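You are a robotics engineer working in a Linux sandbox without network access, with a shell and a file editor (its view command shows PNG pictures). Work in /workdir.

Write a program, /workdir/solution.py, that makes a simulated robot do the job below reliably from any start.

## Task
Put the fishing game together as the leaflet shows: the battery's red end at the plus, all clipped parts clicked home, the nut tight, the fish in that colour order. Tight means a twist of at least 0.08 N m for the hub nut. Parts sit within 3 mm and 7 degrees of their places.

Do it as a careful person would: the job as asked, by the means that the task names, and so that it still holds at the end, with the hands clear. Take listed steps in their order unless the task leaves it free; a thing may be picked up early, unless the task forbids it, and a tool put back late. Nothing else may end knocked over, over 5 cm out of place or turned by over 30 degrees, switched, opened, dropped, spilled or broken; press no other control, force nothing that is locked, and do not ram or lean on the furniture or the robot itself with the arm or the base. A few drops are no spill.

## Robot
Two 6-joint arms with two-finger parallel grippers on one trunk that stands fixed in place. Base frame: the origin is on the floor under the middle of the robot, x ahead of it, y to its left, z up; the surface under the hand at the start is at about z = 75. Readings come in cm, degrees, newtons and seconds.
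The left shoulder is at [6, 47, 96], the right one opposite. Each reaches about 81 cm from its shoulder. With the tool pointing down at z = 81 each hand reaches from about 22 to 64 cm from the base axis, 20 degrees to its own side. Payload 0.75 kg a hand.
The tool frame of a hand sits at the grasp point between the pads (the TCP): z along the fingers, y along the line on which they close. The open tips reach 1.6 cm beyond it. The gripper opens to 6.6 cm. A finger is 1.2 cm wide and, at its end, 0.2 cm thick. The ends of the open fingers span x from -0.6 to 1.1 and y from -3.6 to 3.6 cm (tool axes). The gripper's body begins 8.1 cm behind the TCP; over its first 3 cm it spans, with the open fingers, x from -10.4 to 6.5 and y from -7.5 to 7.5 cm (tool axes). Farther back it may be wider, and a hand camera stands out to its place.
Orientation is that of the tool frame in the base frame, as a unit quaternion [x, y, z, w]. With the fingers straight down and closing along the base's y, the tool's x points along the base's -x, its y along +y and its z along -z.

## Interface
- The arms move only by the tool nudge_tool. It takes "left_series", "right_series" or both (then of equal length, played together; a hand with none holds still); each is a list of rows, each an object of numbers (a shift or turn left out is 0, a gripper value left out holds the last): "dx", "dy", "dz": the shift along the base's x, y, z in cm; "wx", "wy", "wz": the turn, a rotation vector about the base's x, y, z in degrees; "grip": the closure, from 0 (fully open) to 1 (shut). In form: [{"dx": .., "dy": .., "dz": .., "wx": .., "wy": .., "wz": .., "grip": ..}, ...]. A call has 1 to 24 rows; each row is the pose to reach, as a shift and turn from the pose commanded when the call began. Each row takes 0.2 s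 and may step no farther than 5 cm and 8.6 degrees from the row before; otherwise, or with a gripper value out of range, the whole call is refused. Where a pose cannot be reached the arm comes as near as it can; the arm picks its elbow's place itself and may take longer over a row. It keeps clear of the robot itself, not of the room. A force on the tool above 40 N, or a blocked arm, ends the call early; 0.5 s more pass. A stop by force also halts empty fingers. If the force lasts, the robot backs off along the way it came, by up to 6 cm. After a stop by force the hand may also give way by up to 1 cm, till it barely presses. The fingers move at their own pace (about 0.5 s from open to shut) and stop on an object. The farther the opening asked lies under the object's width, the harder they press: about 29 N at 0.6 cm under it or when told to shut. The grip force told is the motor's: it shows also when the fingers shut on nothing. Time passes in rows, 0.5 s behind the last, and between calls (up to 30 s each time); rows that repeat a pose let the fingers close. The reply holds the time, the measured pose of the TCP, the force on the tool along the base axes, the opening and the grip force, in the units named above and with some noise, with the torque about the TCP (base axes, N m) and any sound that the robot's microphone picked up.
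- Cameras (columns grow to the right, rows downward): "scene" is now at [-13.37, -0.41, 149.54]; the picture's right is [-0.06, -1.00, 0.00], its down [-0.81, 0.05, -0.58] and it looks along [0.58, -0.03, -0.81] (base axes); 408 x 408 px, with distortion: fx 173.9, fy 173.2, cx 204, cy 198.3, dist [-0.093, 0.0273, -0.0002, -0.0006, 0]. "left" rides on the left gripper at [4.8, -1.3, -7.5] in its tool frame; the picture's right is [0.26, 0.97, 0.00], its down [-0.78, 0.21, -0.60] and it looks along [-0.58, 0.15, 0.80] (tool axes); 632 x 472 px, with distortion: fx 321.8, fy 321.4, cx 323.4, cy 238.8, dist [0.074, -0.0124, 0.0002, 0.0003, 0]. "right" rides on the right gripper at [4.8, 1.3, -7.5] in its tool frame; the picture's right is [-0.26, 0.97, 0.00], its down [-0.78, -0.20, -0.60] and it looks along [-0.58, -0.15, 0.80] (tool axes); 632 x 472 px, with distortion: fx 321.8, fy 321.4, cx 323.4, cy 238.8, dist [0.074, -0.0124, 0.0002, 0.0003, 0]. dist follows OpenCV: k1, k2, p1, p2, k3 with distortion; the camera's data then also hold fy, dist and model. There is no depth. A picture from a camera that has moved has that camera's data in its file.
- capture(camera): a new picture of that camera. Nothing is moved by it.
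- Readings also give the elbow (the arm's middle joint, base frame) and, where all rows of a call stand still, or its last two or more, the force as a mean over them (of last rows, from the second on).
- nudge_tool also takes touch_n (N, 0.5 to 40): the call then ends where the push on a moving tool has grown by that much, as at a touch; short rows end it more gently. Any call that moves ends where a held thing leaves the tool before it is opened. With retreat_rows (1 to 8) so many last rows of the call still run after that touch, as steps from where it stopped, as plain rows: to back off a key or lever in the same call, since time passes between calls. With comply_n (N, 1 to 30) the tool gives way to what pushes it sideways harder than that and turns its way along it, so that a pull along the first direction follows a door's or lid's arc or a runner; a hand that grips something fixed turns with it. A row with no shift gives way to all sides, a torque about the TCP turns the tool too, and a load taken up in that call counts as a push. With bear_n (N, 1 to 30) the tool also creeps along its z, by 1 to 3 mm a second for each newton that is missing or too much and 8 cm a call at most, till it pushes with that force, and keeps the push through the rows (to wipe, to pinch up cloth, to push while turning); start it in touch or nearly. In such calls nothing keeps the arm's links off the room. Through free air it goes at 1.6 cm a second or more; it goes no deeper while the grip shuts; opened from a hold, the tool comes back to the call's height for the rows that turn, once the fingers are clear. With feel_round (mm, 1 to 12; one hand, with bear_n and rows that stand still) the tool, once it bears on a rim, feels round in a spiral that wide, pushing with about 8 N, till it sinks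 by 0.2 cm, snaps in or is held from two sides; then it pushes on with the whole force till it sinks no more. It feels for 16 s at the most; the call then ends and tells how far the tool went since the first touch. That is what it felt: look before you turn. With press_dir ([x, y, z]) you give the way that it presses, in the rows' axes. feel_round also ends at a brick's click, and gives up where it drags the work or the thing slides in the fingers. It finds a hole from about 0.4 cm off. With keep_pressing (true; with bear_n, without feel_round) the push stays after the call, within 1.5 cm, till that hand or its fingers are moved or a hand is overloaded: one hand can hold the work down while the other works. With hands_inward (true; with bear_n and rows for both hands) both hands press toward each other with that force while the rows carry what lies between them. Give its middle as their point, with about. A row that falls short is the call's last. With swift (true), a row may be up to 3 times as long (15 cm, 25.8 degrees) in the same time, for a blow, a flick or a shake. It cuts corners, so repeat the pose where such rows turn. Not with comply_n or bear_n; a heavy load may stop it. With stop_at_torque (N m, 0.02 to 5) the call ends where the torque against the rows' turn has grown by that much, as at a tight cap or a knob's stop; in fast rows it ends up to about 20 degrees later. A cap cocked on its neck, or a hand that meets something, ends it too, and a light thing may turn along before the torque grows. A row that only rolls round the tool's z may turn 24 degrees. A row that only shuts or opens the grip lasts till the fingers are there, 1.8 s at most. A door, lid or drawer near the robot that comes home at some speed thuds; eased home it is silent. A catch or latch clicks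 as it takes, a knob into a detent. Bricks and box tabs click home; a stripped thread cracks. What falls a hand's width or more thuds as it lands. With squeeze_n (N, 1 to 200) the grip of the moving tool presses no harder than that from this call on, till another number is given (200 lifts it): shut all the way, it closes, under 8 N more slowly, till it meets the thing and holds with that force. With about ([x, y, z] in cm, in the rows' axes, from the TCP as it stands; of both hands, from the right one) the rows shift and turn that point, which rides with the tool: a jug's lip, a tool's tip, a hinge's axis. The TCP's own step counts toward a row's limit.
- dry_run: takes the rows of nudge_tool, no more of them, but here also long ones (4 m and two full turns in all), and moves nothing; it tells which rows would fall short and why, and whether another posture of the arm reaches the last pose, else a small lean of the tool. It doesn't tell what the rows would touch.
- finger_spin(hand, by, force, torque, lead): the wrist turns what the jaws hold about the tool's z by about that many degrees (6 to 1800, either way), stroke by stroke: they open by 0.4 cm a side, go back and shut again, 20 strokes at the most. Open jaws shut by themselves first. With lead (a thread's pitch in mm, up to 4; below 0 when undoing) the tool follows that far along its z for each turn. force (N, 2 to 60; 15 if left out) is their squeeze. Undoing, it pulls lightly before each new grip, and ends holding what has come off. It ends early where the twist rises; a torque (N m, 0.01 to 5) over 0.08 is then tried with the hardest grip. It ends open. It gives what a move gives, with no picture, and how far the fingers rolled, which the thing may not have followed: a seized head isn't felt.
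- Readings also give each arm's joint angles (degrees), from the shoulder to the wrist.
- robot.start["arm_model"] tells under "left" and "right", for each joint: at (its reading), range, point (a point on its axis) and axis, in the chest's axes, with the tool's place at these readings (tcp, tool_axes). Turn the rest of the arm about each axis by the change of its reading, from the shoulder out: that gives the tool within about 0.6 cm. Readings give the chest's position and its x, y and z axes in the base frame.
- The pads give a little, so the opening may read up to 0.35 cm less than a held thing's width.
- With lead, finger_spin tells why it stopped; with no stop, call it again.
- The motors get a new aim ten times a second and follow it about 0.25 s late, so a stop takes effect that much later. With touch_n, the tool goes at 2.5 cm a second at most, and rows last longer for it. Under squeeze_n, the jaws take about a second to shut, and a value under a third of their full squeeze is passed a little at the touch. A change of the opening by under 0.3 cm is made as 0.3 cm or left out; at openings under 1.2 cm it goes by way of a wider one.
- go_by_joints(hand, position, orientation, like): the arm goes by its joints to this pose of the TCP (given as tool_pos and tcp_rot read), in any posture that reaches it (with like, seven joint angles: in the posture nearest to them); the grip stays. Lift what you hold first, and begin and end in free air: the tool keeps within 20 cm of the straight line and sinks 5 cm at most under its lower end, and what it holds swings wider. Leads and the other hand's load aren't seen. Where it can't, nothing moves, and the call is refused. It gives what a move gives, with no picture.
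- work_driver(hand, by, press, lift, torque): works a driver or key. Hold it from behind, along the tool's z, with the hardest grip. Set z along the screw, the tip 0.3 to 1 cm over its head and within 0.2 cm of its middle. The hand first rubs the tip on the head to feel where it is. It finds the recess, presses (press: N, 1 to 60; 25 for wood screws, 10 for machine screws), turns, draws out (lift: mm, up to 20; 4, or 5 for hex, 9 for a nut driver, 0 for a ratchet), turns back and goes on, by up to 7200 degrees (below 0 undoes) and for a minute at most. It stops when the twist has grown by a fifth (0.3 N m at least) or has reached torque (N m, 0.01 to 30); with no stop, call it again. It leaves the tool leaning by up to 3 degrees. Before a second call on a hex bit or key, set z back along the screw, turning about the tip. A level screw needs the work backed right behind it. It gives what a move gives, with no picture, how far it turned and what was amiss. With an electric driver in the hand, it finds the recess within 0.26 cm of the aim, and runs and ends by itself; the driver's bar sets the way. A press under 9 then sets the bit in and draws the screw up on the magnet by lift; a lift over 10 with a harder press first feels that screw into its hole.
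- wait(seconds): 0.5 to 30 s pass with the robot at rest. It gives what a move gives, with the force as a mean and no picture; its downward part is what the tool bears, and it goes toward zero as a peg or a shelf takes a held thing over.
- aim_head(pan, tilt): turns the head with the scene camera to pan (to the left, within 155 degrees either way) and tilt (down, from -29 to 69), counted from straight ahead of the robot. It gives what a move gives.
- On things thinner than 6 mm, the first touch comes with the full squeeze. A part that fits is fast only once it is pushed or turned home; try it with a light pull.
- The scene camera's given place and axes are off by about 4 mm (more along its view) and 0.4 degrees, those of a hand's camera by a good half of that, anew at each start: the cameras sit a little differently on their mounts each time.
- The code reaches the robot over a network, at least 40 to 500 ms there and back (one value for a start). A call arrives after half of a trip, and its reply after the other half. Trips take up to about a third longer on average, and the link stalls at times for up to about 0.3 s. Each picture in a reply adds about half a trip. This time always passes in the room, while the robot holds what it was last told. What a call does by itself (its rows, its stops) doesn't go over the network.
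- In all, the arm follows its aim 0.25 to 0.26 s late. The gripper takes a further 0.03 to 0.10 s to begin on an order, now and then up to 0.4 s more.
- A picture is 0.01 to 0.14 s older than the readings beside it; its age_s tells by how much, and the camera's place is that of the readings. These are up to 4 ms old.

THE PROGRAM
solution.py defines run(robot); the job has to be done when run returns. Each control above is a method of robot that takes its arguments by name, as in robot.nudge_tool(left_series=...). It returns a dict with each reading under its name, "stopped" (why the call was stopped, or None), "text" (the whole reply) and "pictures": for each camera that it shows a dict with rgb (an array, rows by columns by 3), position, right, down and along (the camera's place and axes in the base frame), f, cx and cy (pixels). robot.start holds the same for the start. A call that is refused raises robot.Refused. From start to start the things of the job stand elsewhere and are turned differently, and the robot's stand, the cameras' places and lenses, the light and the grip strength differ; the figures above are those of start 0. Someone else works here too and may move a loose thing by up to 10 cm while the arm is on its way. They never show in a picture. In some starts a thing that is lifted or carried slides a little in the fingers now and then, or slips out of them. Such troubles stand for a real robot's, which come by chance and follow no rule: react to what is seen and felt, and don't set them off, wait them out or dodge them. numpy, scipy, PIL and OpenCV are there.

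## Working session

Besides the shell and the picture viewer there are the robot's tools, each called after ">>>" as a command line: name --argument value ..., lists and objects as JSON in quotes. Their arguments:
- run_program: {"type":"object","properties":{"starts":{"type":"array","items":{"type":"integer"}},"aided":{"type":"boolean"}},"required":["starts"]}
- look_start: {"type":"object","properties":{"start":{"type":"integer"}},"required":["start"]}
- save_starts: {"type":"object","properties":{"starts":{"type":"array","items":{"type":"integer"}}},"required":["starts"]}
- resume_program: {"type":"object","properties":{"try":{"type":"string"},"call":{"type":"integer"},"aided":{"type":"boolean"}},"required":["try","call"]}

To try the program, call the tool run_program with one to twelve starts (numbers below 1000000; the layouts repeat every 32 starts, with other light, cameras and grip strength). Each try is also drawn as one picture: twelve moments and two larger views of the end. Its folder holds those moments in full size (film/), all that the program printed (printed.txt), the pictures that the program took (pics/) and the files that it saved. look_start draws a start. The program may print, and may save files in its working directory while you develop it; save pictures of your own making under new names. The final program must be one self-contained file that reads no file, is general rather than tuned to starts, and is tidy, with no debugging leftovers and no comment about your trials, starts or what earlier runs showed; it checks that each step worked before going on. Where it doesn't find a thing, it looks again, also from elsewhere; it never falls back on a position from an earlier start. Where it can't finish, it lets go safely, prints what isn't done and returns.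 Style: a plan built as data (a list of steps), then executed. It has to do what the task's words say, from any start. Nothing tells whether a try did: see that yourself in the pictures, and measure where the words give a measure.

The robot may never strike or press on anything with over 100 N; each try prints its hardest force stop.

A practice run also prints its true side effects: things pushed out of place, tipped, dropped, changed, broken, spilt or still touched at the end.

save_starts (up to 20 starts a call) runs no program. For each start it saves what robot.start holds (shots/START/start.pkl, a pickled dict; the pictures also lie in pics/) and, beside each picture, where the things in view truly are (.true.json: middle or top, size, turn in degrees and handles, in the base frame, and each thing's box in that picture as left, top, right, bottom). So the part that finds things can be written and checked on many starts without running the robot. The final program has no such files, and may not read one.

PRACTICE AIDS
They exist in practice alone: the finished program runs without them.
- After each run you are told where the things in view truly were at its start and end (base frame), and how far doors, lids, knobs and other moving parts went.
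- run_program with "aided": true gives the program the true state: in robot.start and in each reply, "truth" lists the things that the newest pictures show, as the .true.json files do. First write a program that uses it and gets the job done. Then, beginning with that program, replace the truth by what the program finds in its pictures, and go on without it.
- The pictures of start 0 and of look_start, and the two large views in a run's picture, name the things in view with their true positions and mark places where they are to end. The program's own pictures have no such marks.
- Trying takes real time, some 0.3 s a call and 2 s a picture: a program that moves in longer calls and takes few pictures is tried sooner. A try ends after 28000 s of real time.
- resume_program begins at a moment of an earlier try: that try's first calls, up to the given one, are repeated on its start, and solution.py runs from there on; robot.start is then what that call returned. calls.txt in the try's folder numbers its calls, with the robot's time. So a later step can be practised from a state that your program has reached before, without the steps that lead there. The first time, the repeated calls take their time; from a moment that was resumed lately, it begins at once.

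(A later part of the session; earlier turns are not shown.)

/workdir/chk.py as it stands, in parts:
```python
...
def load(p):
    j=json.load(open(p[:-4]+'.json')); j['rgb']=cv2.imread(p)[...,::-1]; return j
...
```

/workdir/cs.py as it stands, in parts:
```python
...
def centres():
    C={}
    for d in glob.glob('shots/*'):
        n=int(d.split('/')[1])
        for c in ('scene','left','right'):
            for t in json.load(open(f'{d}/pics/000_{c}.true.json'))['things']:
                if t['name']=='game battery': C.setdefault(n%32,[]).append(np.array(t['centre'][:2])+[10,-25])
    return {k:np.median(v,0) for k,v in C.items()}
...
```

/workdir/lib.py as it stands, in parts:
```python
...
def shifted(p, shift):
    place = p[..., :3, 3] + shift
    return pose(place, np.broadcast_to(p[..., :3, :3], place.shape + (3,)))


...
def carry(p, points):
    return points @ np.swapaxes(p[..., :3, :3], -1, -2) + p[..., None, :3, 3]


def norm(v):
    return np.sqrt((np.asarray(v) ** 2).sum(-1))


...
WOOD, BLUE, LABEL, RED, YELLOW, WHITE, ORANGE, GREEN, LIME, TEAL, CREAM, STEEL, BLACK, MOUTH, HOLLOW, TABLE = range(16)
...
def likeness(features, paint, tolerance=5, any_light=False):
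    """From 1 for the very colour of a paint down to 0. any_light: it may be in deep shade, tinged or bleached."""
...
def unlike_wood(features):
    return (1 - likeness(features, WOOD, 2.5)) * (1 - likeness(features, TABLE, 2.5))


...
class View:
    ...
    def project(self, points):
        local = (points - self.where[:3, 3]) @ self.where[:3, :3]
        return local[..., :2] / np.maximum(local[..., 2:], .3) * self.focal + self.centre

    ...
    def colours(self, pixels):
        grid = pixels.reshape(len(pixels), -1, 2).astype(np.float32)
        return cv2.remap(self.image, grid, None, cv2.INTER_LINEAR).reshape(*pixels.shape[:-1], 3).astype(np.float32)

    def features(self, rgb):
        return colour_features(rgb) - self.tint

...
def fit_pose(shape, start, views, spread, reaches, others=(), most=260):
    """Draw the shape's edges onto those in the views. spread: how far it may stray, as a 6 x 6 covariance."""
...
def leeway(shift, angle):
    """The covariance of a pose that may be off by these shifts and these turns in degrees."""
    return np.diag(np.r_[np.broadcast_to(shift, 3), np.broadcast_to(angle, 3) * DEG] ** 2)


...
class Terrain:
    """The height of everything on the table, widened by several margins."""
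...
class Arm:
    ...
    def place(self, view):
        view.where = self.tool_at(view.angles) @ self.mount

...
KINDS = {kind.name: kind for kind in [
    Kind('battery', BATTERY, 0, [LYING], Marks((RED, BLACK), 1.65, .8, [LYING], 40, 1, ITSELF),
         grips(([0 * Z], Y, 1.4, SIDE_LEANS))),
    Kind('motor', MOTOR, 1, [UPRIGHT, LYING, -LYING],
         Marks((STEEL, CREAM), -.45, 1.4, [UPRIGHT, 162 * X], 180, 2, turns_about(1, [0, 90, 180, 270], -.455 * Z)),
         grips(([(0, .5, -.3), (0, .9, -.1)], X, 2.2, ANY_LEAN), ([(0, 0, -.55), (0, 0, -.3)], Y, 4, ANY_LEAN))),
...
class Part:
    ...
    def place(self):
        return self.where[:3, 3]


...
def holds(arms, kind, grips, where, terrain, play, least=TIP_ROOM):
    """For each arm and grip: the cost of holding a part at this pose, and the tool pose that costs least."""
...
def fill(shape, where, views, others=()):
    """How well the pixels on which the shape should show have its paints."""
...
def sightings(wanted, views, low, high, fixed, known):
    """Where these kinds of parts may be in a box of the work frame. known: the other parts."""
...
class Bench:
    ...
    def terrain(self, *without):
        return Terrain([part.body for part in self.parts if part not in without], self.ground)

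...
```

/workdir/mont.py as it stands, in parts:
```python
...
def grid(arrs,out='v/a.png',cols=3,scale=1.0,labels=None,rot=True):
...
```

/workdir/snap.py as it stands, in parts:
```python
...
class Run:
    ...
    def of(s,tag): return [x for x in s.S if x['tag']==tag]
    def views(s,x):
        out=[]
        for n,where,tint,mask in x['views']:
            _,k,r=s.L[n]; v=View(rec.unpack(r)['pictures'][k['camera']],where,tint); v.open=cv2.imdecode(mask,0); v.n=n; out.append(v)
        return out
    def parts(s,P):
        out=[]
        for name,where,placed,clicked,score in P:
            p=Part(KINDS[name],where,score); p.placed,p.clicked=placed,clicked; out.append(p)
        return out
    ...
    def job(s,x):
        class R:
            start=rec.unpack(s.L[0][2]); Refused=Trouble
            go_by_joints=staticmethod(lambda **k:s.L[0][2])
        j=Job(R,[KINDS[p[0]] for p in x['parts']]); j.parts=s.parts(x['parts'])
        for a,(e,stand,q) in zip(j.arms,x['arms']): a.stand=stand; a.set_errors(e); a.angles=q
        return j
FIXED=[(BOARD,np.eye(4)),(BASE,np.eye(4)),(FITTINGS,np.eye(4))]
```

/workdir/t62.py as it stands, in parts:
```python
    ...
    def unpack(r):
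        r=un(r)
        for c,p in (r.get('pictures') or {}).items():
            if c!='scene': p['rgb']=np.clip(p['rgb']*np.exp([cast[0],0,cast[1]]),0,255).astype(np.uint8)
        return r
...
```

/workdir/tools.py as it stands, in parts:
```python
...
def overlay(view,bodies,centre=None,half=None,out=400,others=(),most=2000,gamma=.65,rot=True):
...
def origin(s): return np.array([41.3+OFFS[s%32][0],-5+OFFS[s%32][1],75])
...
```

```bash
cd /workdir && head -70 runs/048_start1090/log.txt | cut -c1-200; echo ...; tail -60 runs/048_start1090/log.txt | cut -c1-200; cat snap.py; cat tools.py | head -80
```

```text
r 0.79; r 0.77; r 0.77; r 0.79; r 0.64; r 0.81; r 0.82; r 0.78; r 0.79; r 0.84; r 0.0; r 0.5; r 0.0; r 0.0; r 0.69; l 0.84; l 0.88; l 0.86; l 0.88; l 0.81; l 0.85; l 0.72; l 0.86; l 0.83; l 0.84; l 0.
closer cog [-11.2  40.7   0.7] 0.51 3 [('cog', [-11.1, 40.7, 0.8], 0.64)]
closer motor [-13.3 -11.5   2.5] 0.5 3 [('motor', [-13.2, -11.4, 2.5], 0.49)]
closer yellow fish [  2.2 -19.    3.1] 0.45 3 [('yellow fish', [2.3, -19.0, 3.1], 0.46)]
closer red fish [  2.3 -30.2   3.1] 0.44 3 [('red fish', [2.3, -30.2, 3.1], 0.52), ('yellow fish', [6.7, -30.2, 3.1], 0.55)]
closer red fish [  6.6 -24.6   3.2] 0.43 3 [('red fish', [6.7, -24.6, 3.1], 0.49), ('red fish', [2.2, -30.1, 3.2], 0.23)]
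closer yellow fish [ 16.9 -33.8   1.8] 0.41 3 [('yellow fish', [16.9, -33.7, 1.8], 0.48)]
closer red fish [ 16.7 -19.2   1.3] 0.36 3 [('red fish', [16.8, -19.2, 1.3], 0.26), ('red fish', [16.7, -19.2, 1.3], 0.25)]
  stock nut [-7.99 18.41  2.14] 1 0.71
  stock cog [-11.12  40.74   0.76] 2 0.64
  stock motor [-13.17 -11.4    2.48] 88 0.49
  missing ['red fish']
closer red fish [ 16.7 -19.3   1.3] 0.37 3 [('red fish', [16.7, -19.2, 1.2], 0.25), ('red fish', [16.7, -19.2, 1.2], 0.25)]
  stock nut [-7.99 18.41  2.14] 1 0.71
  stock cog [-11.12  40.74   0.76] 2 0.64
  stock motor [-13.17 -11.4    2.48] 88 0.49
  missing ['red fish']
closer red fish [ 16.7 -19.2   1.2] 0.32 3 [('red fish', [16.8, -19.2, 1.2], 0.23), ('red fish', [16.8, -19.2, 1.2], 0.23)]
  stock nut [-7.99 18.41  2.14] 1 0.71
  stock cog [-11.12  40.74   0.76] 2 0.64
  stock motor [-13.17 -11.4    2.48] 88 0.49
  missing ['red fish']
===== battery 0 479.8 471.7
leg battery left cost 0.1 4.8 tilt 11 (array([-6. ,  4. ,  4.1]), array([-1.,  0.,  0.]))
  refit battery 0.64 0.63 0.87 [ 0.01 -0.01 -0.01] [-10.01  25.     2.73] 2 #30 true [-10.0, 25.0, 2.6] t0
  at part [ 0.15 -0.07  0.12] width 1.27
  in hand 0.56 0.59 [-0.04 -0.    0.04 -0.16 -1.06  0.85] base 0.61 [-0.02  0.05] [-6.2   4.15  5.85] #31 true [-6.2, 4.2, 5.9] t1
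  refit battery 0.58 0.58 0.91 [-0.04 -0.03  0.02] [-5.93  3.79  4.12] 0 #32 true [-5.9, 3.9, 4.1] t0
leg battery right cost 0.3 0.3 tilt 8 None
  refit battery 0.5 0.5 0.83 [-0.01  0.15 -0.02] [-5.94  3.94  4.1 ] 1 #33 true [-5.9, 3.9, 4.1] t0
  at part [-0.09 -0.08 -0.08] width 1.27
  in hand 0.41 0.48 [ 0.19  0.02 -0.43  0.78  2.58 -0.05] base 0.53 [-0.02 -0.05] [ -0.32 -10.95   5.31] #34 true [-0.3, -11.0, 5.1] t3
  TAP [0. 0.] rim 0.1 (0.10 0.06 0.28) [0.0, 0.6, 10.1]
===== motor 0 549.0 518.2
leg motor right cost 0.2 12.7 tilt 12 (array([-5. , -3. ,  4.5]), array([ 0.5, -0.9,  0. ]))
  refit motor 0.54 0.54 0.76 [-0.06  0.04 -0.03] [-13.23 -11.36   2.46] 1 #35 true [-13.3, -11.5, 2.5] t90
  at part [-0.21 -0.09 -0.04] width 3.89
  in hand 0.5 0.5 [-0.    0.01 -0.03 -0.67 -2.47  0.27] base 0.62 [0.03 0.01] [-4.94 -2.99  6.78] #36 true [-5.0, -3.1, 6.8] t92
  refit motor 0.65 0.65 0.74 [ 0.05 -0.04  0.01] [-4.92 -3.11  4.5 ] 1 #37 true [-4.9, -3.2, 4.5] t90
leg motor right cost 1.9 6.8 tilt 41 (array([ -6. , -10. ,   4.8]), array([0., 0., 1.]))
  refit motor 0.63 0.63 0.9 [ 0.05 -0.08 -0.03] [-4.87 -3.19  4.47] 1 #38 true [-4.9, -3.2, 4.5] t90
  off part [-0.16 -0.07 -0.31] [1.0, 0.8, 3.5]
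  at part [-0.03 -0.05 -0.17] width 3.89
  in hand 0.42 0.43 [ 0.06 -0.   -0.01  0.1   0.3  -0.67] base 0.6 [-0.02  0.04] [-5.97 -9.8   7.36] #39 true [-6.1, -9.8, 7.3] t1
  refit motor 0.42 0.43 0.66 [-0.08  0.03 -0.02] [ -6.09 -10.1    4.79] 2 #40 true [-6.1, -10.1, 4.7] t0
leg motor right cost 0.0 0.0 tilt 2 None
  refit motor 0.65 0.65 0.88 [ 0.03  0.01 -0.03] [ -6.06 -10.09   4.76] 1 #41 true [-6.1, -10.1, 4.7] t0
  at part [-0.    0.04 -0.01] width 2.08
  in hand 0.55 0.52 [-0.07 -0.01 -0.02 -0.05 -1.12 -0.59] base 0.48 [ 0.06 -0.01] [-0.   -7.02  5.59] #42 true [0.0, -7.0, 5.6] t1
  TAP [0. 0.] rim 0.33 (0.19 -0.00 0.29) (-0.02 -0.02 0.11) [-11.5, -8.5, 3.1]
  PRESS 13 [ 0.02 -0.01  0.04] False [10.2, 7.4, 7.9]
  PRESS 21 [ 0.02  0.03 -0.1 ] True [-2.1, -2.3, 22.8]
===== cog 0 635.8 518.2
leg cog left cost 0.4 5.5 tilt 2 (array([-13.,   4.,   2.]), array([0., 0., 1.]))
  refit cog 0.63 0.64 0.93 [ 0.12  0.02 -0.  ] [-11.    40.76   0.75] 0 #43 true [-11.1, 40.7, 0.6] t0
  at part [-0.02 -0.05 -0.02] width 2.17
  in hand 0.45 0.47 [-0.06 -0.01 -0.01  0.08  0.18  0.95] base 0.71 [-0.03 -0.01] [-13.12   3.8    4.45] #44 true [-13.1, 3.8, 4.5] t1
  refit cog 0.61 0.6 0.88 [ 0.02 -0.01 -0.  ] [-12.87   3.89   2.  ] 0 #45 true [-12.8, 3.9, 2.0] t0
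leg cog right cost 0.4 0.6 tilt 0 None
  refit cog 0.49 0.48 0.67 [ 0.02  0.07 -0.  ] [-12.85   3.96   2.  ] 0 #46 true [-12.8, 3.9, 2.0] t0
  off part [-0.04 -0.19 -0.29] [0.1, 1.1, 3.1]
  at part [-0.02  0.05 -0.06] width 2.21
  in hand 0.44 0.38 [-0.01 -0.02 -0.02  0.41  0.67  0.3 ] base 0.44 [0.03 0.07] [ 0.08 -5.5   7.23] #47 true [0.1, -5.5, 7.3] t0
  TAP [0. 0.] rim 0.9 (0.03 0.06 0.54) [-3.2, -2.0, 3.6]
  PRESS 13 [ 0.01  0.06 -0.05] True [-6.8, -6.6, 17.0]
===== housing 0 711.4 680.9
leg housing right cost 2.0 0.9 tilt 10 None
  refit housing 0.64 0.64 0.93 [-0.07 -0.03 -0.  ] [ -3.82 -29.     2.45] 0 #48 true [-3.8, -29.0, 2.4] t0
  at part [-0.08  0.01  0.03] width 5.8
  in hand 0.6 0.62 [ 0.03  0.   -0.03  0.38  0.35  0.09] base 0.6 [ 0.03 -0.03] [ 0.04 -8.74  6.38] #49 true [0.1, -8.8, 6.4] t0
...
  at part [-0.11 -0.05 -0.09] width 2.43
  in hand 0.58 0.56 [-0.03  0.    0.02 -0.32  0.13  0.19] base 0.63 [-0.04 -0.01] [5.89 2.77 8.62] #64 true [5.9, 2.8, 8.5] t0
  turntable 0.82 [0.04 3.82 4.96] 0.7
  TAP [0. 0.] rim 1.2 (0.15 0.03 1.19) (-0.14 0.10 0.39) [1.9, 1.7, 3.3]
  turntable 0.78 [-0.02  3.79  4.95] 1.0
  refit white fish 0.65 0.65 0.73 [ 0.07 -0.06  0.01] [5.99 2.8  5.61] 1 #65 true [6.0, 2.8, 5.6] t0
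===== red fish 0 1294.1 808.9
leg red fish right cost 0.0 6.5 tilt 2 (array([-13. ,  -3. ,   3.1]), array([0., 0., 1.]))
  refit red fish 0.56 0.56 0.88 [-0.11  0.02  0.01] [  2.18 -30.16   3.14] 1 #66 true [2.2, -30.2, 3.1] t0
  at part [-0.12  0.   -0.16] width 2.42
  in hand 0.62 0.6 [-0.04  0.01  0.    0.98  1.07 -0.01] base 0.67 [0.   0.09] [-12.95  -2.99   5.62] #67 true [-12.9, -3.0, 5.5] t2
  refit red fish 0.5 0.5 0.61 [0.03 0.02 0.03] [-12.79  -2.72   3.13] 1 #68 true [-12.8, -2.7, 3.1] t0
leg red fish left cost 1.0 1.5 tilt 29 None
  refit red fish 0.63 0.63 0.9 [-0.   -0.04  0.03] [-12.79  -2.77   3.16] 1 #69 true [-12.8, -2.7, 3.1] t0
  at part [-0.04  0.09 -0.11] width 2.43
  in hand 0.55 0.56 [ 0.    0.01 -0.02  0.72  0.69 -0.35] base 0.48 [-0.13  0.07] [5.52 6.9  8.88] #70 true [5.5, 6.9, 8.9] t1
  turntable 0.46 [0.03 3.85 4.93] 0.8
  TAP [0. 0.] rim 1.2 (-0.03 -0.01 0.80) [-3.6, 3.5, 2.5]
  turntable 0.32 [0.02 3.73 4.95] 0.4
  refit red fish 0.57 0.57 0.84 [-0.04 -0.02  0.13] [5.13 6.81 5.73] 1 #71 true [5.1, 6.8, 5.6] t0
===== yellow fish 0 1321.8 1347.3
leg yellow fish right cost 0.0 5.1 tilt 2 (array([-13. ,  -3. ,   3.1]), array([0., 0., 1.]))
  refit yellow fish 0.66 0.66 0.82 [-0.04 -0.05  0.02] [  6.66 -30.22   3.16] 1 #72 true [6.6, -30.2, 3.1] t0
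  at part [ 0.02 -0.03 -0.06] width 2.43
  in hand 0.61 0.62 [ 0.1   0.   -0.08  0.05  1.12  0.03] base 0.51 [0.09 0.03] [-13.18  -2.71   5.62] #73 true [-13.1, -2.7, 5.5] t2
  refit yellow fish 0.48 0.49 0.71 [0.05 0.01 0.05] [-12.81  -2.78   3.15] 1 #74 true [-12.8, -2.8, 3.1] t0
leg yellow fish left cost 0.4 0.7 tilt 20 None
  refit yellow fish 0.48 0.47 0.34 [-0.03 -0.05 -0.  ] [-12.84  -2.83   3.14] 0 #75 true [-12.8, -2.8, 3.1] t0
  at part [-0.08  0.04  0.08] width 2.43
  in hand 0.43 0.46 [ 0.05  0.01  0.03 -0.69  2.75 -0.22] base 0.54 [-0.11  0.02] [2.24 9.48 8.52] #76 true [2.2, 9.5, 8.5] t1
  turntable 0.68 [0.03 3.79 4.94] 0.3
  TAP [0. 0.] rim 1.2 (0.01 0.01 0.92) [-2.2, 0.7, 2.1]
  turntable 0.64 [0.01 3.76 4.93] 1.0
  refit yellow fish 0.36 0.34 0.4 [0.08 0.07 0.11] [2.03 9.54 5.71] 1 #77 true [2.0, 9.6, 5.6] t0
===== white fish 0 1381.0 1405.5
leg white fish right cost 1.0 1.5 tilt 30 None
  refit white fish 0.69 0.69 0.75 [-0.01  0.01  0.04] [  6.64 -18.96   3.18] 0 #78 true [6.6, -19.0, 3.1] t0
  at part [-0.05 -0.02 -0.  ] width 2.42
  in hand 0.53 0.52 [-0.01 -0.    0.02  0.14  1.4  -0.05] base 0.62 [ 0.06 -0.06] [-2.22  9.63  8.8 ] #79 true [-2.2, 9.6, 8.7] t0
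  turntable 0.49 [0.02 3.79 4.94] 1.3
  TAP [0. 0.] rim 1.2 (0.12 0.04 0.94) [1.4, 1.6, 3.3]
  turntable 0.42 [0.02 3.8  4.96] -0.3
  refit white fish 0.71 0.71 0.8 [0.07 0.02 0.07] [-1.96  9.46  5.67] 1 #80 true [-1.9, 9.5, 5.6] t0
closer red fish [ 16.7 -19.2   1.3] 0.36 3 [('red fish', [16.8, -19.2, 1.3], 0.24), ('red fish', [16.8, -19.2, 1.3], 0.24)]
  missing ['red fish']
closer red fish [ 16.7 -19.2   1.3] 0.34 3 [('red fish', [16.8, -19.2, 1.2], 0.23), ('red fish', [16.8, -19.2, 1.2], 0.23)]
  missing ['red fish']
closer red fish [ 16.7 -19.3   1.3] 0.31 3 [('red fish', [16.8, -19.2, 1.2], 0.23), ('red fish', [16.8, -19.2, 1.2], 0.23)]
  missing ['red fish']
Traceback (most recent call last):
  File "/workdir/lib.py", line 1978, in run
    job.carry_out(left[0])
    ~~~~~~~~~~~~~^^^^^^^^^
  File "/workdir/lib.py", line 1898, in carry_out
    part = self.placed(step.part) if step.action is Job.tighten else self.choose(step, attempt)
                                                                     ~~~~~~~~~~~^^^^^^^^^^^^^^^
  File "/workdir/lib.py", line 1666, in choose
    raise Lost(f'no {kind.name} is to be found')
lib.Lost: no red fish is to be found
END 1810.7
"""offline access to what a dev run recorded"""
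from tools import *
import rec
lib.LOG=sys.stdout; lib.DEBUG=lambda *a:''
class Run:
    def __init__(s,name):
        s.name=name; s.L=rec.load(name); s.S=rec.load(name,'snap.pkl')
    def of(s,tag): return [x for x in s.S if x['tag']==tag]
    def views(s,x):
        out=[]
        for n,where,tint,mask in x['views']:
            _,k,r=s.L[n]; v=View(rec.unpack(r)['pictures'][k['camera']],where,tint); v.open=cv2.imdecode(mask,0); v.n=n; out.append(v)
        return out
    def parts(s,P):
        out=[]
        for name,where,placed,clicked,score in P:
            p=Part(KINDS[name],where,score); p.placed,p.clicked=placed,clicked; out.append(p)
        return out
    def truth(s,x):
        T={}
        for n in [v[0] for v in x.get('views',[])] or [x['n']]:
            for t in s.L[n][2].get('truth') or []:
                if t['name'] in TRUE: T[t['name'],tuple(np.round(t['centre']))]=(TRUE[t['name']],np.array(t['centre'])-x['o'],t['tilt'])
        return list(T.values())
    def job(s,x):
        class R:
            start=rec.unpack(s.L[0][2]); Refused=Trouble
            go_by_joints=staticmethod(lambda **k:s.L[0][2])
        j=Job(R,[KINDS[p[0]] for p in x['parts']]); j.parts=s.parts(x['parts'])
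        for a,(e,stand,q) in zip(j.arms,x['arms']): a.stand=stand; a.set_errors(e); a.angles=q
        return j
FIXED=[(BOARD,np.eye(4)),(BASE,np.eye(4)),(FITTINGS,np.eye(4))]
import os
os.environ.setdefault('OPENBLAS_NUM_THREADS','1')
import pickle,sys,time
import lib
from lib import *
from mont import grid,plot
np.set_printoptions(precision=3,suppress=True,linewidth=170)
def overlay(view,bodies,centre=None,half=None,out=400,others=(),most=2000,gamma=.65,rot=True):
    if centre is None: A=np.array([[1.,0,0],[0,1,0]]); size=view.size
    else:
        u=view.project(np.array(centre,float)); d=norm(np.array(centre)-view.where[:3,3]); s=out/(2*half*view.focal[0]/d); A=np.array([[s,0,out/2-s*u[0]],[0,s,out/2-s*u[1]]]); size=(out,out)
    im=cv2.warpAffine(view.image,A,size,flags=cv2.INTER_CUBIC); im=(im/255.)**gamma; im=np.ascontiguousarray((im/max(np.percentile(im,99.5),.3)).clip(0,1)*255).astype(np.uint8)
    for shape,where in bodies:
        o=view.outline(shape,where,others,most)
        for p in o.pixels@A[:,:2].T+A[:,2]: cv2.circle(im,(int(round(p[0])),int(round(p[1]))),0 if centre is None else 1,(255,0,255),-1)
    return im
def oldviews(idx=None):
    import kin
    V=pickle.load(open('/workdir/v/VB.pkl','rb')); MK=cv2.imread('/workdir/v/mask.png',0); MK={'left':MK[:,:632],'right':MK[:,632:]}; out=[]
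    for h,p,C in (V if idx is None else [V[i] for i in idx]):
        v=View(p,C); v.open&=(cv2.remap(MK[h],straightening(*v.focal,*v.centre,tuple(p['dist']),v.size),None,0)>0).astype(np.uint8); v.hand=h; out.append(v)
    return out
def fit_shape(builder,p0,items,sig=.1,iters=4,reach=3,free=None,pose_sig=(.3,5)):
    """items: list of [pose, views]; refines the parameters and the poses together"""
    from scipy.spatial import cKDTree
    p0=np.array(p0,float); p=p0.copy(); n=len(p); free=range(n) if free is None else free
    for it in range(iters):
        H=np.eye(n)/sig**2; g=(p0-p)/sig**2; res=[]
        for item in items:
            S=builder(p,*item[2:]); alt={k:builder(p+.02*np.eye(n)[k],*item[2:]) for k in free}
            item[0]=fit_pose(S,item[0],item[1],leeway(*pose_sig),(reach+2,reach,reach),most=600).where; J=[];r=[];w=[]
            for v in item[1]:
                o=v.outline(S,item[0],(),900)
                if len(o.points)<5: continue
                off,ev=v.search(o,reach); pull=ev*np.exp(-.5*(off/(reach/2))**2); k=pull.argmax(1); i=np.arange(len(k)); Jp=np.zeros((len(k),n))
                key=lambda q:np.c_[q.points*10,np.abs(q.across)*3]
                for j,A in alt.items():
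                    a=v.outline(A,item[0],(),5000); d,m=cKDTree(key(a)).query(key(o)); dd=((a.pixels[m]-o.pixels)*a.across[m]).sum(1)*np.sign((a.across[m]*o.across).sum(1))/.02
                    Jp[:,j]=np.where((d<2)&(abs(dd)<1.6*v.focal[0]/norm(o.points-v.where[:3,3])),dd,0)
                J.append(np.c_[Jp,v.slopes(o,item[0][:3,3])]); r.append(off[i,k]); w.append(pull[i,k]*o.weights)
            J,r,w=map(np.concatenate,(J,r,w)); A=(J.T*w)@J; b=(J.T*w)@r; A[n:,n:]+=np.linalg.inv(leeway(*pose_sig)); K=A[:n,n:]@np.linalg.inv(A[n:,n:])
            H+=A[:n,:n]-K@A[n:,:n]; g+=b[:n]-K@b[n:]; res.append(np.sqrt((w*r*r).sum()/w.sum()))
        p+=np.linalg.solve(H,g)
    print('p',p,'\n sd',np.sqrt(np.diag(np.linalg.inv(H))),'rms',np.round(res,2)); return p
OFFS={0:(0,0),11:(0,0),12:(0,0),1:(0,15),13:(0,15),2:(10,0),3:(15,-5),4:(10,5),7:(10,5),5:(5,10),6:(0,5),8:(10,10),17:(10,10),9:(5,5),14:(5,5),16:(5,5),19:(5,5),21:(5,5),10:(-5,0),15:(0,-5),18:(-5,10),20:(0,10)}
def origin(s): return np.array([41.3+OFFS[s%32][0],-5+OFFS[s%32][1],75])
def survey(s):
    b,T,scene=pickle.load(open(f'/workdir/v/S{s}.pkl','rb'))
    for v in b.views: v.image=cv2.imdecode(v.image,1); v.open=cv2.imdecode(v.open,0)
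    b.fixed=[(BOARD,np.eye(4)),(BASE,np.eye(4)),(FITTINGS,np.eye(4))]
    for t in T: t['p']=np.array(t['centre'])-origin(s)
    if not hasattr(b.arms[0],'tint'):
        for a in b.arms: a.tint=np.zeros(3,np.float32)
        for v in b.views: v.tint=v.arm.tint
        for a in b.arms: b.find_tint(a,[v for v in b.views if v.arm is a])
    return b,T,scene
SURVEYS=[1,2,4,5,7,8,10,13,15,16,18,20]
def ortho(views,x,y,z,hx,hy,res=.04,ruler=1):
    """median top view; image up = +x, left = +y"""
    xs=np.arange(x+hx,x-hx,-res); ys=np.arange(y+hy,y-hy,-res); out=[]
    for i in range(0,len(xs),40):
        P=np.stack(np.meshgrid(xs[i:i+40],ys,[z],indexing='ij'),-1)[:,:,0]; S=[np.full(P.shape,999,np.int16)]
        for v in views:
            u=v.project(P); m=v.shows(u)&(((P-v.where[:3,3])@v.where[:3,2])>3)
            if not m.any(): continue
            c=v.colours(u).astype(np.int16); c[~m]=999; S.append(c)
        S=np.sort(np.array(S),0); n=(S<999).sum(0); out.append(np.take_along_axis(S,(n//2)[None],0)[0])
    im=np.ascontiguousarray(np.concatenate(out).clip(0,255).astype(np.uint8))
    for a in np.arange(np.ceil((x-hx)/ruler)*ruler,x+hx,ruler):
        r=int(round((x+hx-a)/res)); cv2.line(im,(0,r),(6,r),(255,0,255)); cv2.putText(im,f'{a:g}',(8,r+3),0,.3,(255,0,255))
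        for b_ in np.arange(np.ceil((y-hy)/ruler)*ruler,y+hy,ruler): cv2.circle(im,(int(round((y+hy-b_)/res)),r),0,(255,0,255))
    for a in np.arange(np.ceil((y-hy)/ruler)*ruler,y+hy,ruler):
        c=int(round((y+hy-a)/res)); cv2.line(im,(c,0),(c,6),(255,0,255)); cv2.putText(im,f'{a:g}',(c-8,16),0,.3,(255,0,255))
    return im
TRUE={'pond turntable':'turntable','game battery':'battery','geared motor':'motor','drive cog':'cog','motor housing':'housing','hub nut':'nut','fishing rod':'rod','red fish':'red fish','yellow fish':'yellow fish','white fish':'white fish'}
def true_parts(b,T,search=True):
    """parts from the truth; tilted ones get their orientation by trying many against the views"""
    out=[]
    for t in T:
        if t['name'] not in TRUE: continue
```

```bash
cd /workdir && grep -n "" runs/048_start1064/calls.txt | sed -n '150,185p' | cut -c1-200; python3 - <<'EOF'
from snap import *
R=Run('048_start1064')
last=None
for i,(n,k,r) in enumerate(R.L):
    for t in r.get('truth') or []:
        if t['name']=='drive cog':
            c=(np.array(t['centre'])-origin(1064)).round(1).tolist(),t['tilt']
            if c!=last: print(i,n,r.get('time'),c,r.get('left_width'),r.get('left_force'),r.get('heard'),r.get('stopped'))
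            last=c
x=R.of('sight')[-2]; V=R.views(x)
ims=[overlay(v,[],np.array([16.3,-17.6,.6]),8,400) for v in V[:3]]
R=Run('048_start1090'); x=R.of('sight')[-1]; V=R.views(x); p=np.array([16.75,-19.25,1.25])
ims+=[overlay(v,[],p,8,400,gamma=1) for v in V[:3]]
for v in V[:3]: ims.append(cv2.resize(v.image,(400,400)))
grid(ims,'v/a.png',3)
EOF
```

```text
150:150 322.7 s nudge_tool
151:151 328.2 s nudge_tool
152:152 328.3 s capture
153:153 329.6 s nudge_tool
154:154 331.0 s nudge_tool
155:155 331.8 s nudge_tool
156:156 332.8 s nudge_tool
157:157 334.2 s nudge_tool
158:158 334.4 s capture
159:159 339.6 s nudge_tool
160:160 339.7 s capture
161:161 341.0 s nudge_tool
162:162 343.5 s nudge_tool
163:163 344.8 s nudge_tool
164:164 345.6 s nudge_tool
165:165 346.8 s nudge_tool
166:166 352.3 s nudge_tool
167:167 357.9 s nudge_tool
168:168 359.5 s nudge_tool
169:169 359.6 s capture
170:170 360.8 s nudge_tool
171:171 362.1 s nudge_tool
172:172 363.1 s nudge_tool
173:173 364.3 s nudge_tool
174:174 365.9 s nudge_tool
175:175 368.0 s nudge_tool
176:176 369.0 s nudge_tool
177:177 369.8 s nudge_tool
178:178 370.8 s nudge_tool
179:179 372.2 s nudge_tool
180:180 377.4 s nudge_tool
181:181 381.3 s nudge_tool
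182:182 381.4 s capture
183:183 382.6 s nudge_tool
184:184 385.0 s nudge_tool
185:185 386.2 s nudge_tool
0 start 0.0 ([-5.1, 36.8, 0.6], 0) 6.6 [-0.1, -0.2, -0.2] None None
187 nudge_tool 388.6 ([-5.0, 36.8, 0.6], 0) 2.16 [0.0, -0.5, 0.7] None None
189 nudge_tool 390.6 ([-4.9, 36.9, 3.1], 1) 2.16 [-0.5, 0.1, -5.4] None None
190 nudge_tool 394.7 ([-0.1, -5.6, 7.3], 1) 2.16 [2.4, -0.2, 2.5] None None
192 nudge_tool 396.2 ([-0.1, -5.3, 6.2], 1) 2.16 [-13.9, 13.3, 0.6] None None
193 nudge_tool 397.2 ([0.0, -5.3, 6.0], 1) 2.16 [1.6, 0.2, 2.2] None None
194 nudge_tool 398.6 ([16.3, -17.5, 0.6], 0) 0.0 [-9.8, 8.9, -0.8] None stopped in row 2 (left hand): the held thing left the tool; the commanded pose is now the measured one
```

View /workdir/v/a.png

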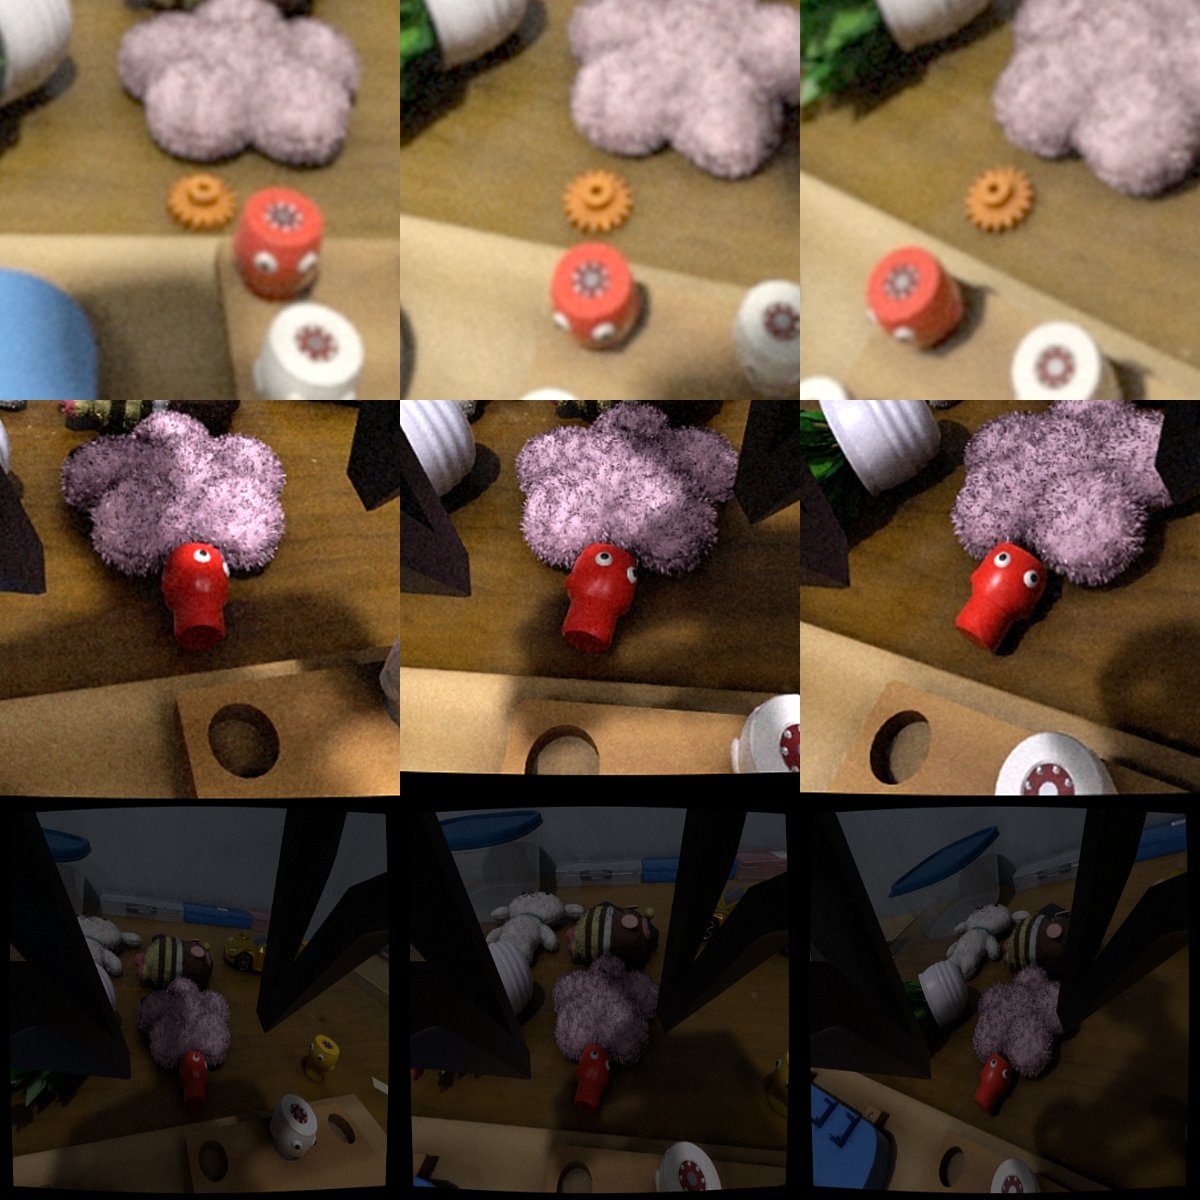

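```bash
cd /workdir && python3 - <<'EOF'
from snap import *
import glob
R=Run('048_start1090'); x=R.of('sight')[-1]; V=R.views(x); p=np.array([16.75,-19.25,1.25]); K=KINDS['red fish']
S=sightings([K],V,x['low'],x['high'],FIXED,R.parts(x['known']))
for s in S:
    f=fit_pose(K.shape,s.where,V,leeway(.2,5),(4,3,3),FIXED); print(s.place,s.score,'edge',f.score,'fill',fill(K.shape,s.where,V,FIXED))
for v in V:
    px=v.project(carry(S[0].where,K.shape.inner)); c=v.colours(px); f=v.features(c); print(v.tint,np.median(c,0),np.percentile(f,[10,50,90],axis=0).T.round(2).tolist(),likeness(f,RED).mean(),unlike_wood(f).mean())
# brightness of all pictures of this run
B=[(k['camera'][0],int(np.percentile(cv2.cvtColor(rec.unpack(r)['pictures'][k['camera']]['rgb'],7),90))) for n,k,r in R.L if n=='capture']
print(' '.join(f'{a}{b}' for a,b in B))
EOF
grep -h -B3 "held thing left" runs/03[2-9]_start*/log.txt runs/04*_start*/log.txt | grep -v TROUBLE | cut -c1-150 | head -60; grep -l "held thing left" runs/0[34]*/printed.txt
```

```text
[ 16.765 -19.169   1.242] 0.22626988497951975 edge 0.344626169438793 fill 0.6519173109826962
[0.024 0.025 0.   ] [38.  5.  4.] [[0.82, 1.16, 1.31], [-0.23, -0.11, -0.02], [2.67, 2.96, 3.38]] 0.52564496 0.9942583
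[0.024 0.025 0.   ] [52.  8.  6.] [[0.79, 1.23, 1.38], [-0.27, -0.15, -0.02], [2.94, 3.18, 3.6]] 0.7181821 0.9951643
[0.024 0.025 0.   ] [74. 16. 12.] [[0.4, 1.23, 1.38], [-0.3, -0.18, -0.02], [2.88, 3.54, 4.12]] 0.7333474 0.9938919
r68 r77 r71 r68 r68 r57 r61 r71 r71 r65 r63 r61 r58 r41 r57 l155 l135 l125 l146 l134 l125 l133 l149 l159 l149 l149 l167 l156 l149 l161 l135 l155 l159 l157 l171 l149 r59 r58 r63 r59 r64 r67 r56 r63 r64 r52 r69 r63 r43 r50 r50 r48 r57 r55 r69 r70 r60 r66 r65 r59 r55 r70 r72 r63 r61 r65 r58 r50 r57 l141 l126 l133 l149 l115 l132 l135 l149 l173 l153 l138 l152 l154 l163 l158 r50 r56 r56 r64 r65 r73 r65 r61 r54 r57 r70 r77 r62 r57 r66 r68 r49 r55 l139 l138 l141 l128 l144 l138 l128 l156 l133 l125 l126 l159 l159 l159 l141 r47 r53 r59 l170 l131 l140 r60 r54 r59 r54 r58 r66 r56 r51 r63 r64 l152 l113 l125 r60 r55 r56 r64 l143 l115 l121 l155 l131 l128 r67 r73 r73 r73 r67 r61 r62 r69 r53 r61 r50 r66 r71 r55 r57 r59 l132 l122 l121 r62 r59 r63 l128 l175 l165 r58 r66 r74 r64 r73 r70 r72 r67 r68 r61 r74 r74 r69 r66 r64 r58 r51 r61 l159 l143 l134 l143 l141 l139 l145 l172 l166 l165 l156 l152 l159 l163 l151 r48 r60 r54 r71 r70 r63 r70 r70 r74 r62 r72 r75 r62 r63 r65 r63 r56 r61 l150 l135 l137 l162 l139 l135 l156 l180 l153 l160 l163 l154 l153 l154 l151 r52 r50 r53 r68 r70 r76 r70 r68 r66 r63 r80 r70 r68 r62 r65 r60 r50 r59 l151 l147 l162 l156 l139 l135 l146 l164 l126 l150 l143 l151 l157 l167 l158 r49 r56 r52
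  refit turntable 0.83 0.83 0.97 [ 0.01 -0.07  0.02] [ 4.03 25.44  2.8 ] 0 #30 true [4.2, 25.8, 2.8] t0
  off part [-0.06  0.16 -0.26] [0.2, 0.4, 2.9]
  at part [-0.05  0.08 -0.18] width 3.11
  STOP stopped in row 5 (left hand): the held thing left the tool; the commanded pose is now the measured one []
--
leg turntable left cost 0.0 0.0 tilt 0 None
  refit turntable 0.8 0.8 0.97 [ 0.06  0.05 -0.07] [ 6.06 34.67  2.7 ] 0 #35 true [6.0, 34.6, 2.8] t0
  at part [0.04 0.   0.05] width 3.06
  STOP stopped in row 4 (left hand): the held thing left the tool; the commanded pose is now the measured one []
--
leg cog left cost 1.2 2.0 tilt 18 None
  refit cog 0.62 0.62 0.87 [-0.04 -0.02 -0.01] [-13.73  32.69   2.04] 0 #16 true [-13.7, 32.7, 2.0] t0
  at part [-0.07 -0.03 -0.  ] width 2.08
  STOP stopped in row 6 (left hand): the held thing left the tool; the commanded pose is now the measured one []
--
===== cog 0 337.9 244.9
leg cog left cost 1.8 3.9 tilt 30 None
  refit cog 0.64 0.63 0.84 [ 0.1  -0.02 -0.  ] [ 0.65 37.59  0.63] 0 #19 true [0.6, 37.6, 0.6] t0
  STOP stopped in row 1 (left hand): the held thing left the tool; the commanded pose is now the measured one []
--
  off part [-0.29 -0.08 -0.08] [1.3, -0.1, 2.4]
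  at part [-0.11  0.03 -0.06] width 2.16
  in hand 0.45 0.45 [-0.02  0.04 -0.02  0.17 -1.74  1.6 ] base 0.61 [0.04 0.07] [-0.1  -5.59  7.3 ] #35 true [-0.1, -5.6, 7.3] t1
  STOP stopped in row 2 (left hand): the held thing left the tool; the commanded pose is now the measured one []
--
leg cog left cost 1.2 2.9 tilt 19 None
  refit cog 0.58 0.58 0.88 [-0.09 -0.07 -0.01] [-14.51  31.82   2.06] 1 #22 true [-14.4, 31.9, 2.0] t0
  at part [-0.05  0.08  0.05] width 2.05
  STOP stopped in row 16 (left hand): the held thing left the tool; the commanded pose is now the measured one []
runs/033_start7/printed.txt
runs/035_start77/printed.txt
runs/036_start106/printed.txt
runs/037_start132/printed.txt
runs/038_start30/printed.txt
runs/048_start1064/printed.txt
runs/048_start1141/printed.txt
```

```bash
cd /workdir && python3 - <<'EOF'
from snap import *
R=Run('048_start1064'); x=R.of('fetch')[-1]; j=R.job(x); part=j.parts[x['part']]; K=part.kind
x=R.of('fetch')[-3]; j=R.job(x); part=j.parts[x['part']]; print(part.where)
def rep(nm,T):
    for lift in (0,.3,.6):
        c,t=holds(j.arms,K,K.grips,shifted(part.where,lift*Z),T,.4); i=c.argmin(); print(nm,lift,np.isfinite(c).sum(),c.min().round(1),t[i][:3,2])
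rep('all',j.terrain(part))
near=[o for o in j.parts if o is not part and not o.placed and norm(o.place-part.place)<16]
for o in near: rep(f'{o.kind.name} {o.place.round(0)}',j.terrain(part,o))
rep('none',j.terrain(part,*near))
rep('no clutter',Terrain(j.fixed+[o.body for o in j.parts if o is not part]))
rep('bare',Terrain(j.fixed))
EOF
```

```text
[[ -0.992   0.122  -0.043  16.194]
 [ -0.123  -0.992   0.038 -17.564]
 [ -0.038   0.043   0.998   0.646]
 [  0.      0.      0.      1.   ]]
all 0 0 inf [ 0.043 -0.038 -0.998]
all 0.3 0 inf [ 0.043 -0.038 -0.998]
all 0.6 0 inf [ 0.043 -0.038 -0.998]
red fish [  7. -25.   3.] 0 0 inf [ 0.043 -0.038 -0.998]
red fish [  7. -25.   3.] 0.3 0 inf [ 0.043 -0.038 -0.998]
red fish [  7. -25.   3.] 0.6 0 inf [ 0.043 -0.038 -0.998]
white fish [  2. -25.   3.] 0 0 inf [ 0.043 -0.038 -0.998]
white fish [  2. -25.   3.] 0.3 0 inf [ 0.043 -0.038 -0.998]
white fish [  2. -25.   3.] 0.6 0 inf [ 0.043 -0.038 -0.998]
white fish [  7. -19.   3.] 0 0 inf [ 0.043 -0.038 -0.998]
white fish [  7. -19.   3.] 0.3 1 11.8 [ 0.655  0.133 -0.744]
white fish [  7. -19.   3.] 0.6 3 11.0 [ 0.655  0.133 -0.744]
red fish [ 11. -19.   3.] 0 0 inf [ 0.043 -0.038 -0.998]
red fish [ 11. -19.   3.] 0.3 0 inf [ 0.043 -0.038 -0.998]
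red fish [ 11. -19.   3.] 0.6 0 inf [ 0.043 -0.038 -0.998]
yellow fish [  2. -19.   3.] 0 0 inf [ 0.043 -0.038 -0.998]
yellow fish [  2. -19.   3.] 0.3 0 inf [ 0.043 -0.038 -0.998]
yellow fish [  2. -19.   3.] 0.6 0 inf [ 0.043 -0.038 -0.998]
white fish [ 11. -25.   3.] 0 0 inf [ 0.043 -0.038 -0.998]
white fish [ 11. -25.   3.] 0.3 0 inf [ 0.043 -0.038 -0.998]
white fish [ 11. -25.   3.] 0.6 0 inf [ 0.043 -0.038 -0.998]
yellow fish [ 15. -33.   2.] 0 0 inf [ 0.043 -0.038 -0.998]
yellow fish [ 15. -33.   2.] 0.3 0 inf [ 0.043 -0.038 -0.998]
yellow fish [ 15. -33.   2.] 0.6 0 inf [ 0.043 -0.038 -0.998]
none 0 0 inf [ 0.043 -0.038 -0.998]
none 0.3 1 5.8 [ 0.655  0.133 -0.744]
none 0.6 3 4.8 [ 0.546  0.358 -0.757]
no clutter 0 0 inf [ 0.043 -0.038 -0.998]
no clutter 0.3 0 inf [ 0.043 -0.038 -0.998]
no clutter 0.6 0 inf [ 0.043 -0.038 -0.998]
bare 0 0 inf [ 0.043 -0.038 -0.998]
bare 0.3 1 5.8 [ 0.655  0.133 -0.744]
bare 0.6 3 4.8 [ 0.546  0.358 -0.757]
```

```bash
cd /workdir && python3 - <<'EOF'
from snap import *
import pickle
C=pickle.load(open('v/centres.pkl','rb'))
for run,name in (('033_start7','pond turntable'),('035_start77','pond turntable'),('036_start106','drive cog'),('037_start132','drive cog'),('048_start1141','drive cog'),('048_start1064','drive cog')):
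    L=rec.load(run); o=np.r_[C[int(run.split('start')[1])%32],75]
    i0=[i for i,(n,k,r) in enumerate(L) if 'held thing left' in str(r.get('stopped'))][0]; print(run)
    for i in range(i0-4,i0+2):
        n,k,r=L[i]; T=[((np.array(t['centre'])-o).round(1).tolist(),t['tilt']) for t in r.get('truth') or [] if t['name']==name]
        print('  ',i,n,r.get('time'),len(k.get('left_series',[])),T,(np.array(r.get('left_tool_pos',o))-o).round(1),r.get('left_width'),r.get('left_grasp_force'),r.get('heard'))
    for j in range(i0+2,min(i0+60,len(L))):
        T=[((np.array(t['centre'])-o).round(1).tolist(),t['tilt']) for t in L[j][2].get('truth') or [] if t['name']==name]
        if T: print('   later',T); break
EOF
cat runs/038_start30/printed.txt; grep -h "in hand" -A0 runs/03[5-7]_start*/log.txt runs/048_start*/log.txt | wc -l; grep -h "at part" -B3 runs/03[5-7]_start*/log.txt runs/048_start*/log.txt | grep -A2 "refit cog" | grep "at part" | awk '{print $NF}' | sort | uniq -c
```

```text
033_start7
   216 nudge_tool 405.1 3 [([4.2, 25.8, 2.8], 0)] [ 4.1 26.   5. ] 5.25 0.0 None
   217 nudge_tool 406.5 1 [([4.2, 25.8, 2.8], 0)] [ 4.2 26.   5. ] 3.11 32.8 None
   218 nudge_tool 407.3 1 [([4.2, 25.8, 2.8], 0)] [ 4.2 26.   5. ] 3.11 32.9 None
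   219 nudge_tool 408.5 3 [([4.0, 25.8, 5.0], 0)] [ 4.  26.   7.2] 3.11 33.0 None
   220 nudge_tool 410.5 10 [([4.3, 24.3, 3.8], 8)] [ 4.  17.  12.4] 0.0 23.1 None
   221 go_by_joints 411.3 0 [([4.3, 24.3, 3.8], 8)] [ 3.9 17.  12.4] 0.0 22.7 None
   later [([4.3, 24.3, 3.8], 8)]
035_start77
   231 nudge_tool 435.8 9 [([6.0, 34.6, 2.8], 0)] [ 6.3 34.7  4.8] 5.16 0.2 None
   232 nudge_tool 437.1 1 [([6.1, 34.6, 2.8], 0)] [ 6.3 34.7  4.8] 3.06 33.0 None
   233 nudge_tool 437.9 1 [([6.1, 34.6, 2.8], 0)] [ 6.3 34.7  4.8] 3.06 32.5 None
   234 nudge_tool 439.1 3 [([6.0, 34.6, 5.0], 0)] [ 6.2 34.7  7. ] 3.06 33.0 None
   235 nudge_tool 440.9 12 [([6.4, 32.7, 3.1], 7)] [ 6.8 25.6 10.3] 0.0 24.1 None
   236 go_by_joints 441.7 0 [([6.4, 32.7, 3.1], 7)] [ 6.8 25.6 10.3] 0.0 24.3 None
   later [([6.4, 32.7, 3.1], 7)]
036_start106
   148 nudge_tool 289.8 9 [([-13.7, 32.7, 2.0], 0)] [-13.5  32.9   3.3] 3.2 0.0 None
   149 nudge_tool 291.2 1 [([-13.8, 32.6, 2.0], 0)] [-13.6  32.9   3.3] 2.08 32.7 None
   150 nudge_tool 292.1 1 [([-13.8, 32.6, 2.0], 0)] [-13.6  32.9   3.3] 2.08 33.3 None
   151 nudge_tool 293.4 3 [([-13.8, 32.7, 4.4], 0)] [-13.6  33.    5.6] 2.08 33.1 None
   152 nudge_tool 295.8 18 [([-10.2, 28.8, 2.0], 0)] [-5.8 23.5 10. ] 0.0 25.4 None
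   153 go_by_joints 296.7 0 [([-10.2, 28.8, 2.0], 0)] [-5.8 23.5 10. ] 0.0 25.6 None
   later [([-10.2, 28.8, 2.0], 0)]
037_start132
   157 nudge_tool 353.4 20 [] [ 0.9 38.1  6.4] 4.38 0.0 None
   158 capture None 0 [([0.6, 37.6, 0.6], 0)] [0. 0. 0.] None None None
   159 nudge_tool 355.4 3 [([0.6, 37.6, 0.6], 0)] [ 1.  38.   4.3] 4.38 0.0 None
   160 nudge_tool 358.0 9 [([0.6, 37.6, 0.6], 0)] [ 1.  38.   2.4] 4.38 0.1 None
   161 nudge_tool 359.8 1 [([0.1, 36.7, 0.6], 0)] [ 1.1 38.2  2.6] 0.0 25.7 None
   162 go_by_joints 360.8 0 [([0.1, 36.7, 0.6], 0)] [ 1.  38.2  2.6] 0.0 25.6 None
   later [([0.1, 36.7, 0.6], 0)]
048_start1141
   177 nudge_tool 372.8 9 [([-14.4, 31.9, 2.0], 0)] [-14.3  32.    3.4] 4.38 0.1 None
   178 nudge_tool 374.3 1 [([-14.3, 31.8, 2.0], 0)] [-14.3  31.9   3.4] 2.05 33.1 None
   179 nudge_tool 375.3 1 [([-14.3, 31.8, 2.0], 0)] [-14.3  31.9   3.4] 2.05 32.8 None
   180 nudge_tool 376.7 3 [([-14.4, 31.9, 4.4], 0)] [-14.3  32.    5.8] 2.05 32.8 None
   181 nudge_tool 381.4 16 [([-8.5, -20.1, 2.0], 0)] [-0.5 -5.3  8.5] 0.0 24.8 None
   182 go_by_joints 382.4 0 [([-8.5, -20.1, 2.0], 0)] [-0.4 -5.4  8.8] 0.0 25.2 None
   later [([-8.5, -20.1, 2.0], 0)]
048_start1064
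   190 nudge_tool 394.7 17 [([-0.1, -5.6, 7.3], 1)] [-0.2 -5.5  9.2] 2.16 33.3 None
   191 capture None 0 [([-0.1, -5.6, 7.3], 1)] [0. 0. 0.] None None None
   192 nudge_tool 396.2 3 [([-0.1, -5.3, 6.2], 1)] [-0.2 -5.4  8.1] 2.16 33.1 None
   193 nudge_tool 397.2 2 [([0.0, -5.3, 6.0], 1)] [-0.1 -5.3  7.9] 2.16 33.1 None
   194 nudge_tool 398.6 2 [([16.3, -17.5, 0.6], 0)] [-0.3 -5.4  7.7] 0.0 25.9 None
   195 go_by_joints 399.4 0 [([16.3, -17.5, 0.6], 0)] [-0.2 -5.4  7.7] 0.0 26.1 None
   later [([16.3, -17.5, 0.6], 0)]
the left arm stopped in row 3 (left hand): the held thing left the tool; the commanded pose is now the measured one; trying again
the red fish is not where it should be; trying again
The fishing game is put together.
1813
      1 0.0
      1 2.04
      8 2.05
      2 2.06
      5 2.07
      4 2.08
      2 2.09
      1 2.1
      6 2.11
      2 2.12
      1 2.16
      5 2.17
      6 2.18
      2 2.19
      4 2.2
      4 2.21
      1 2.22
```

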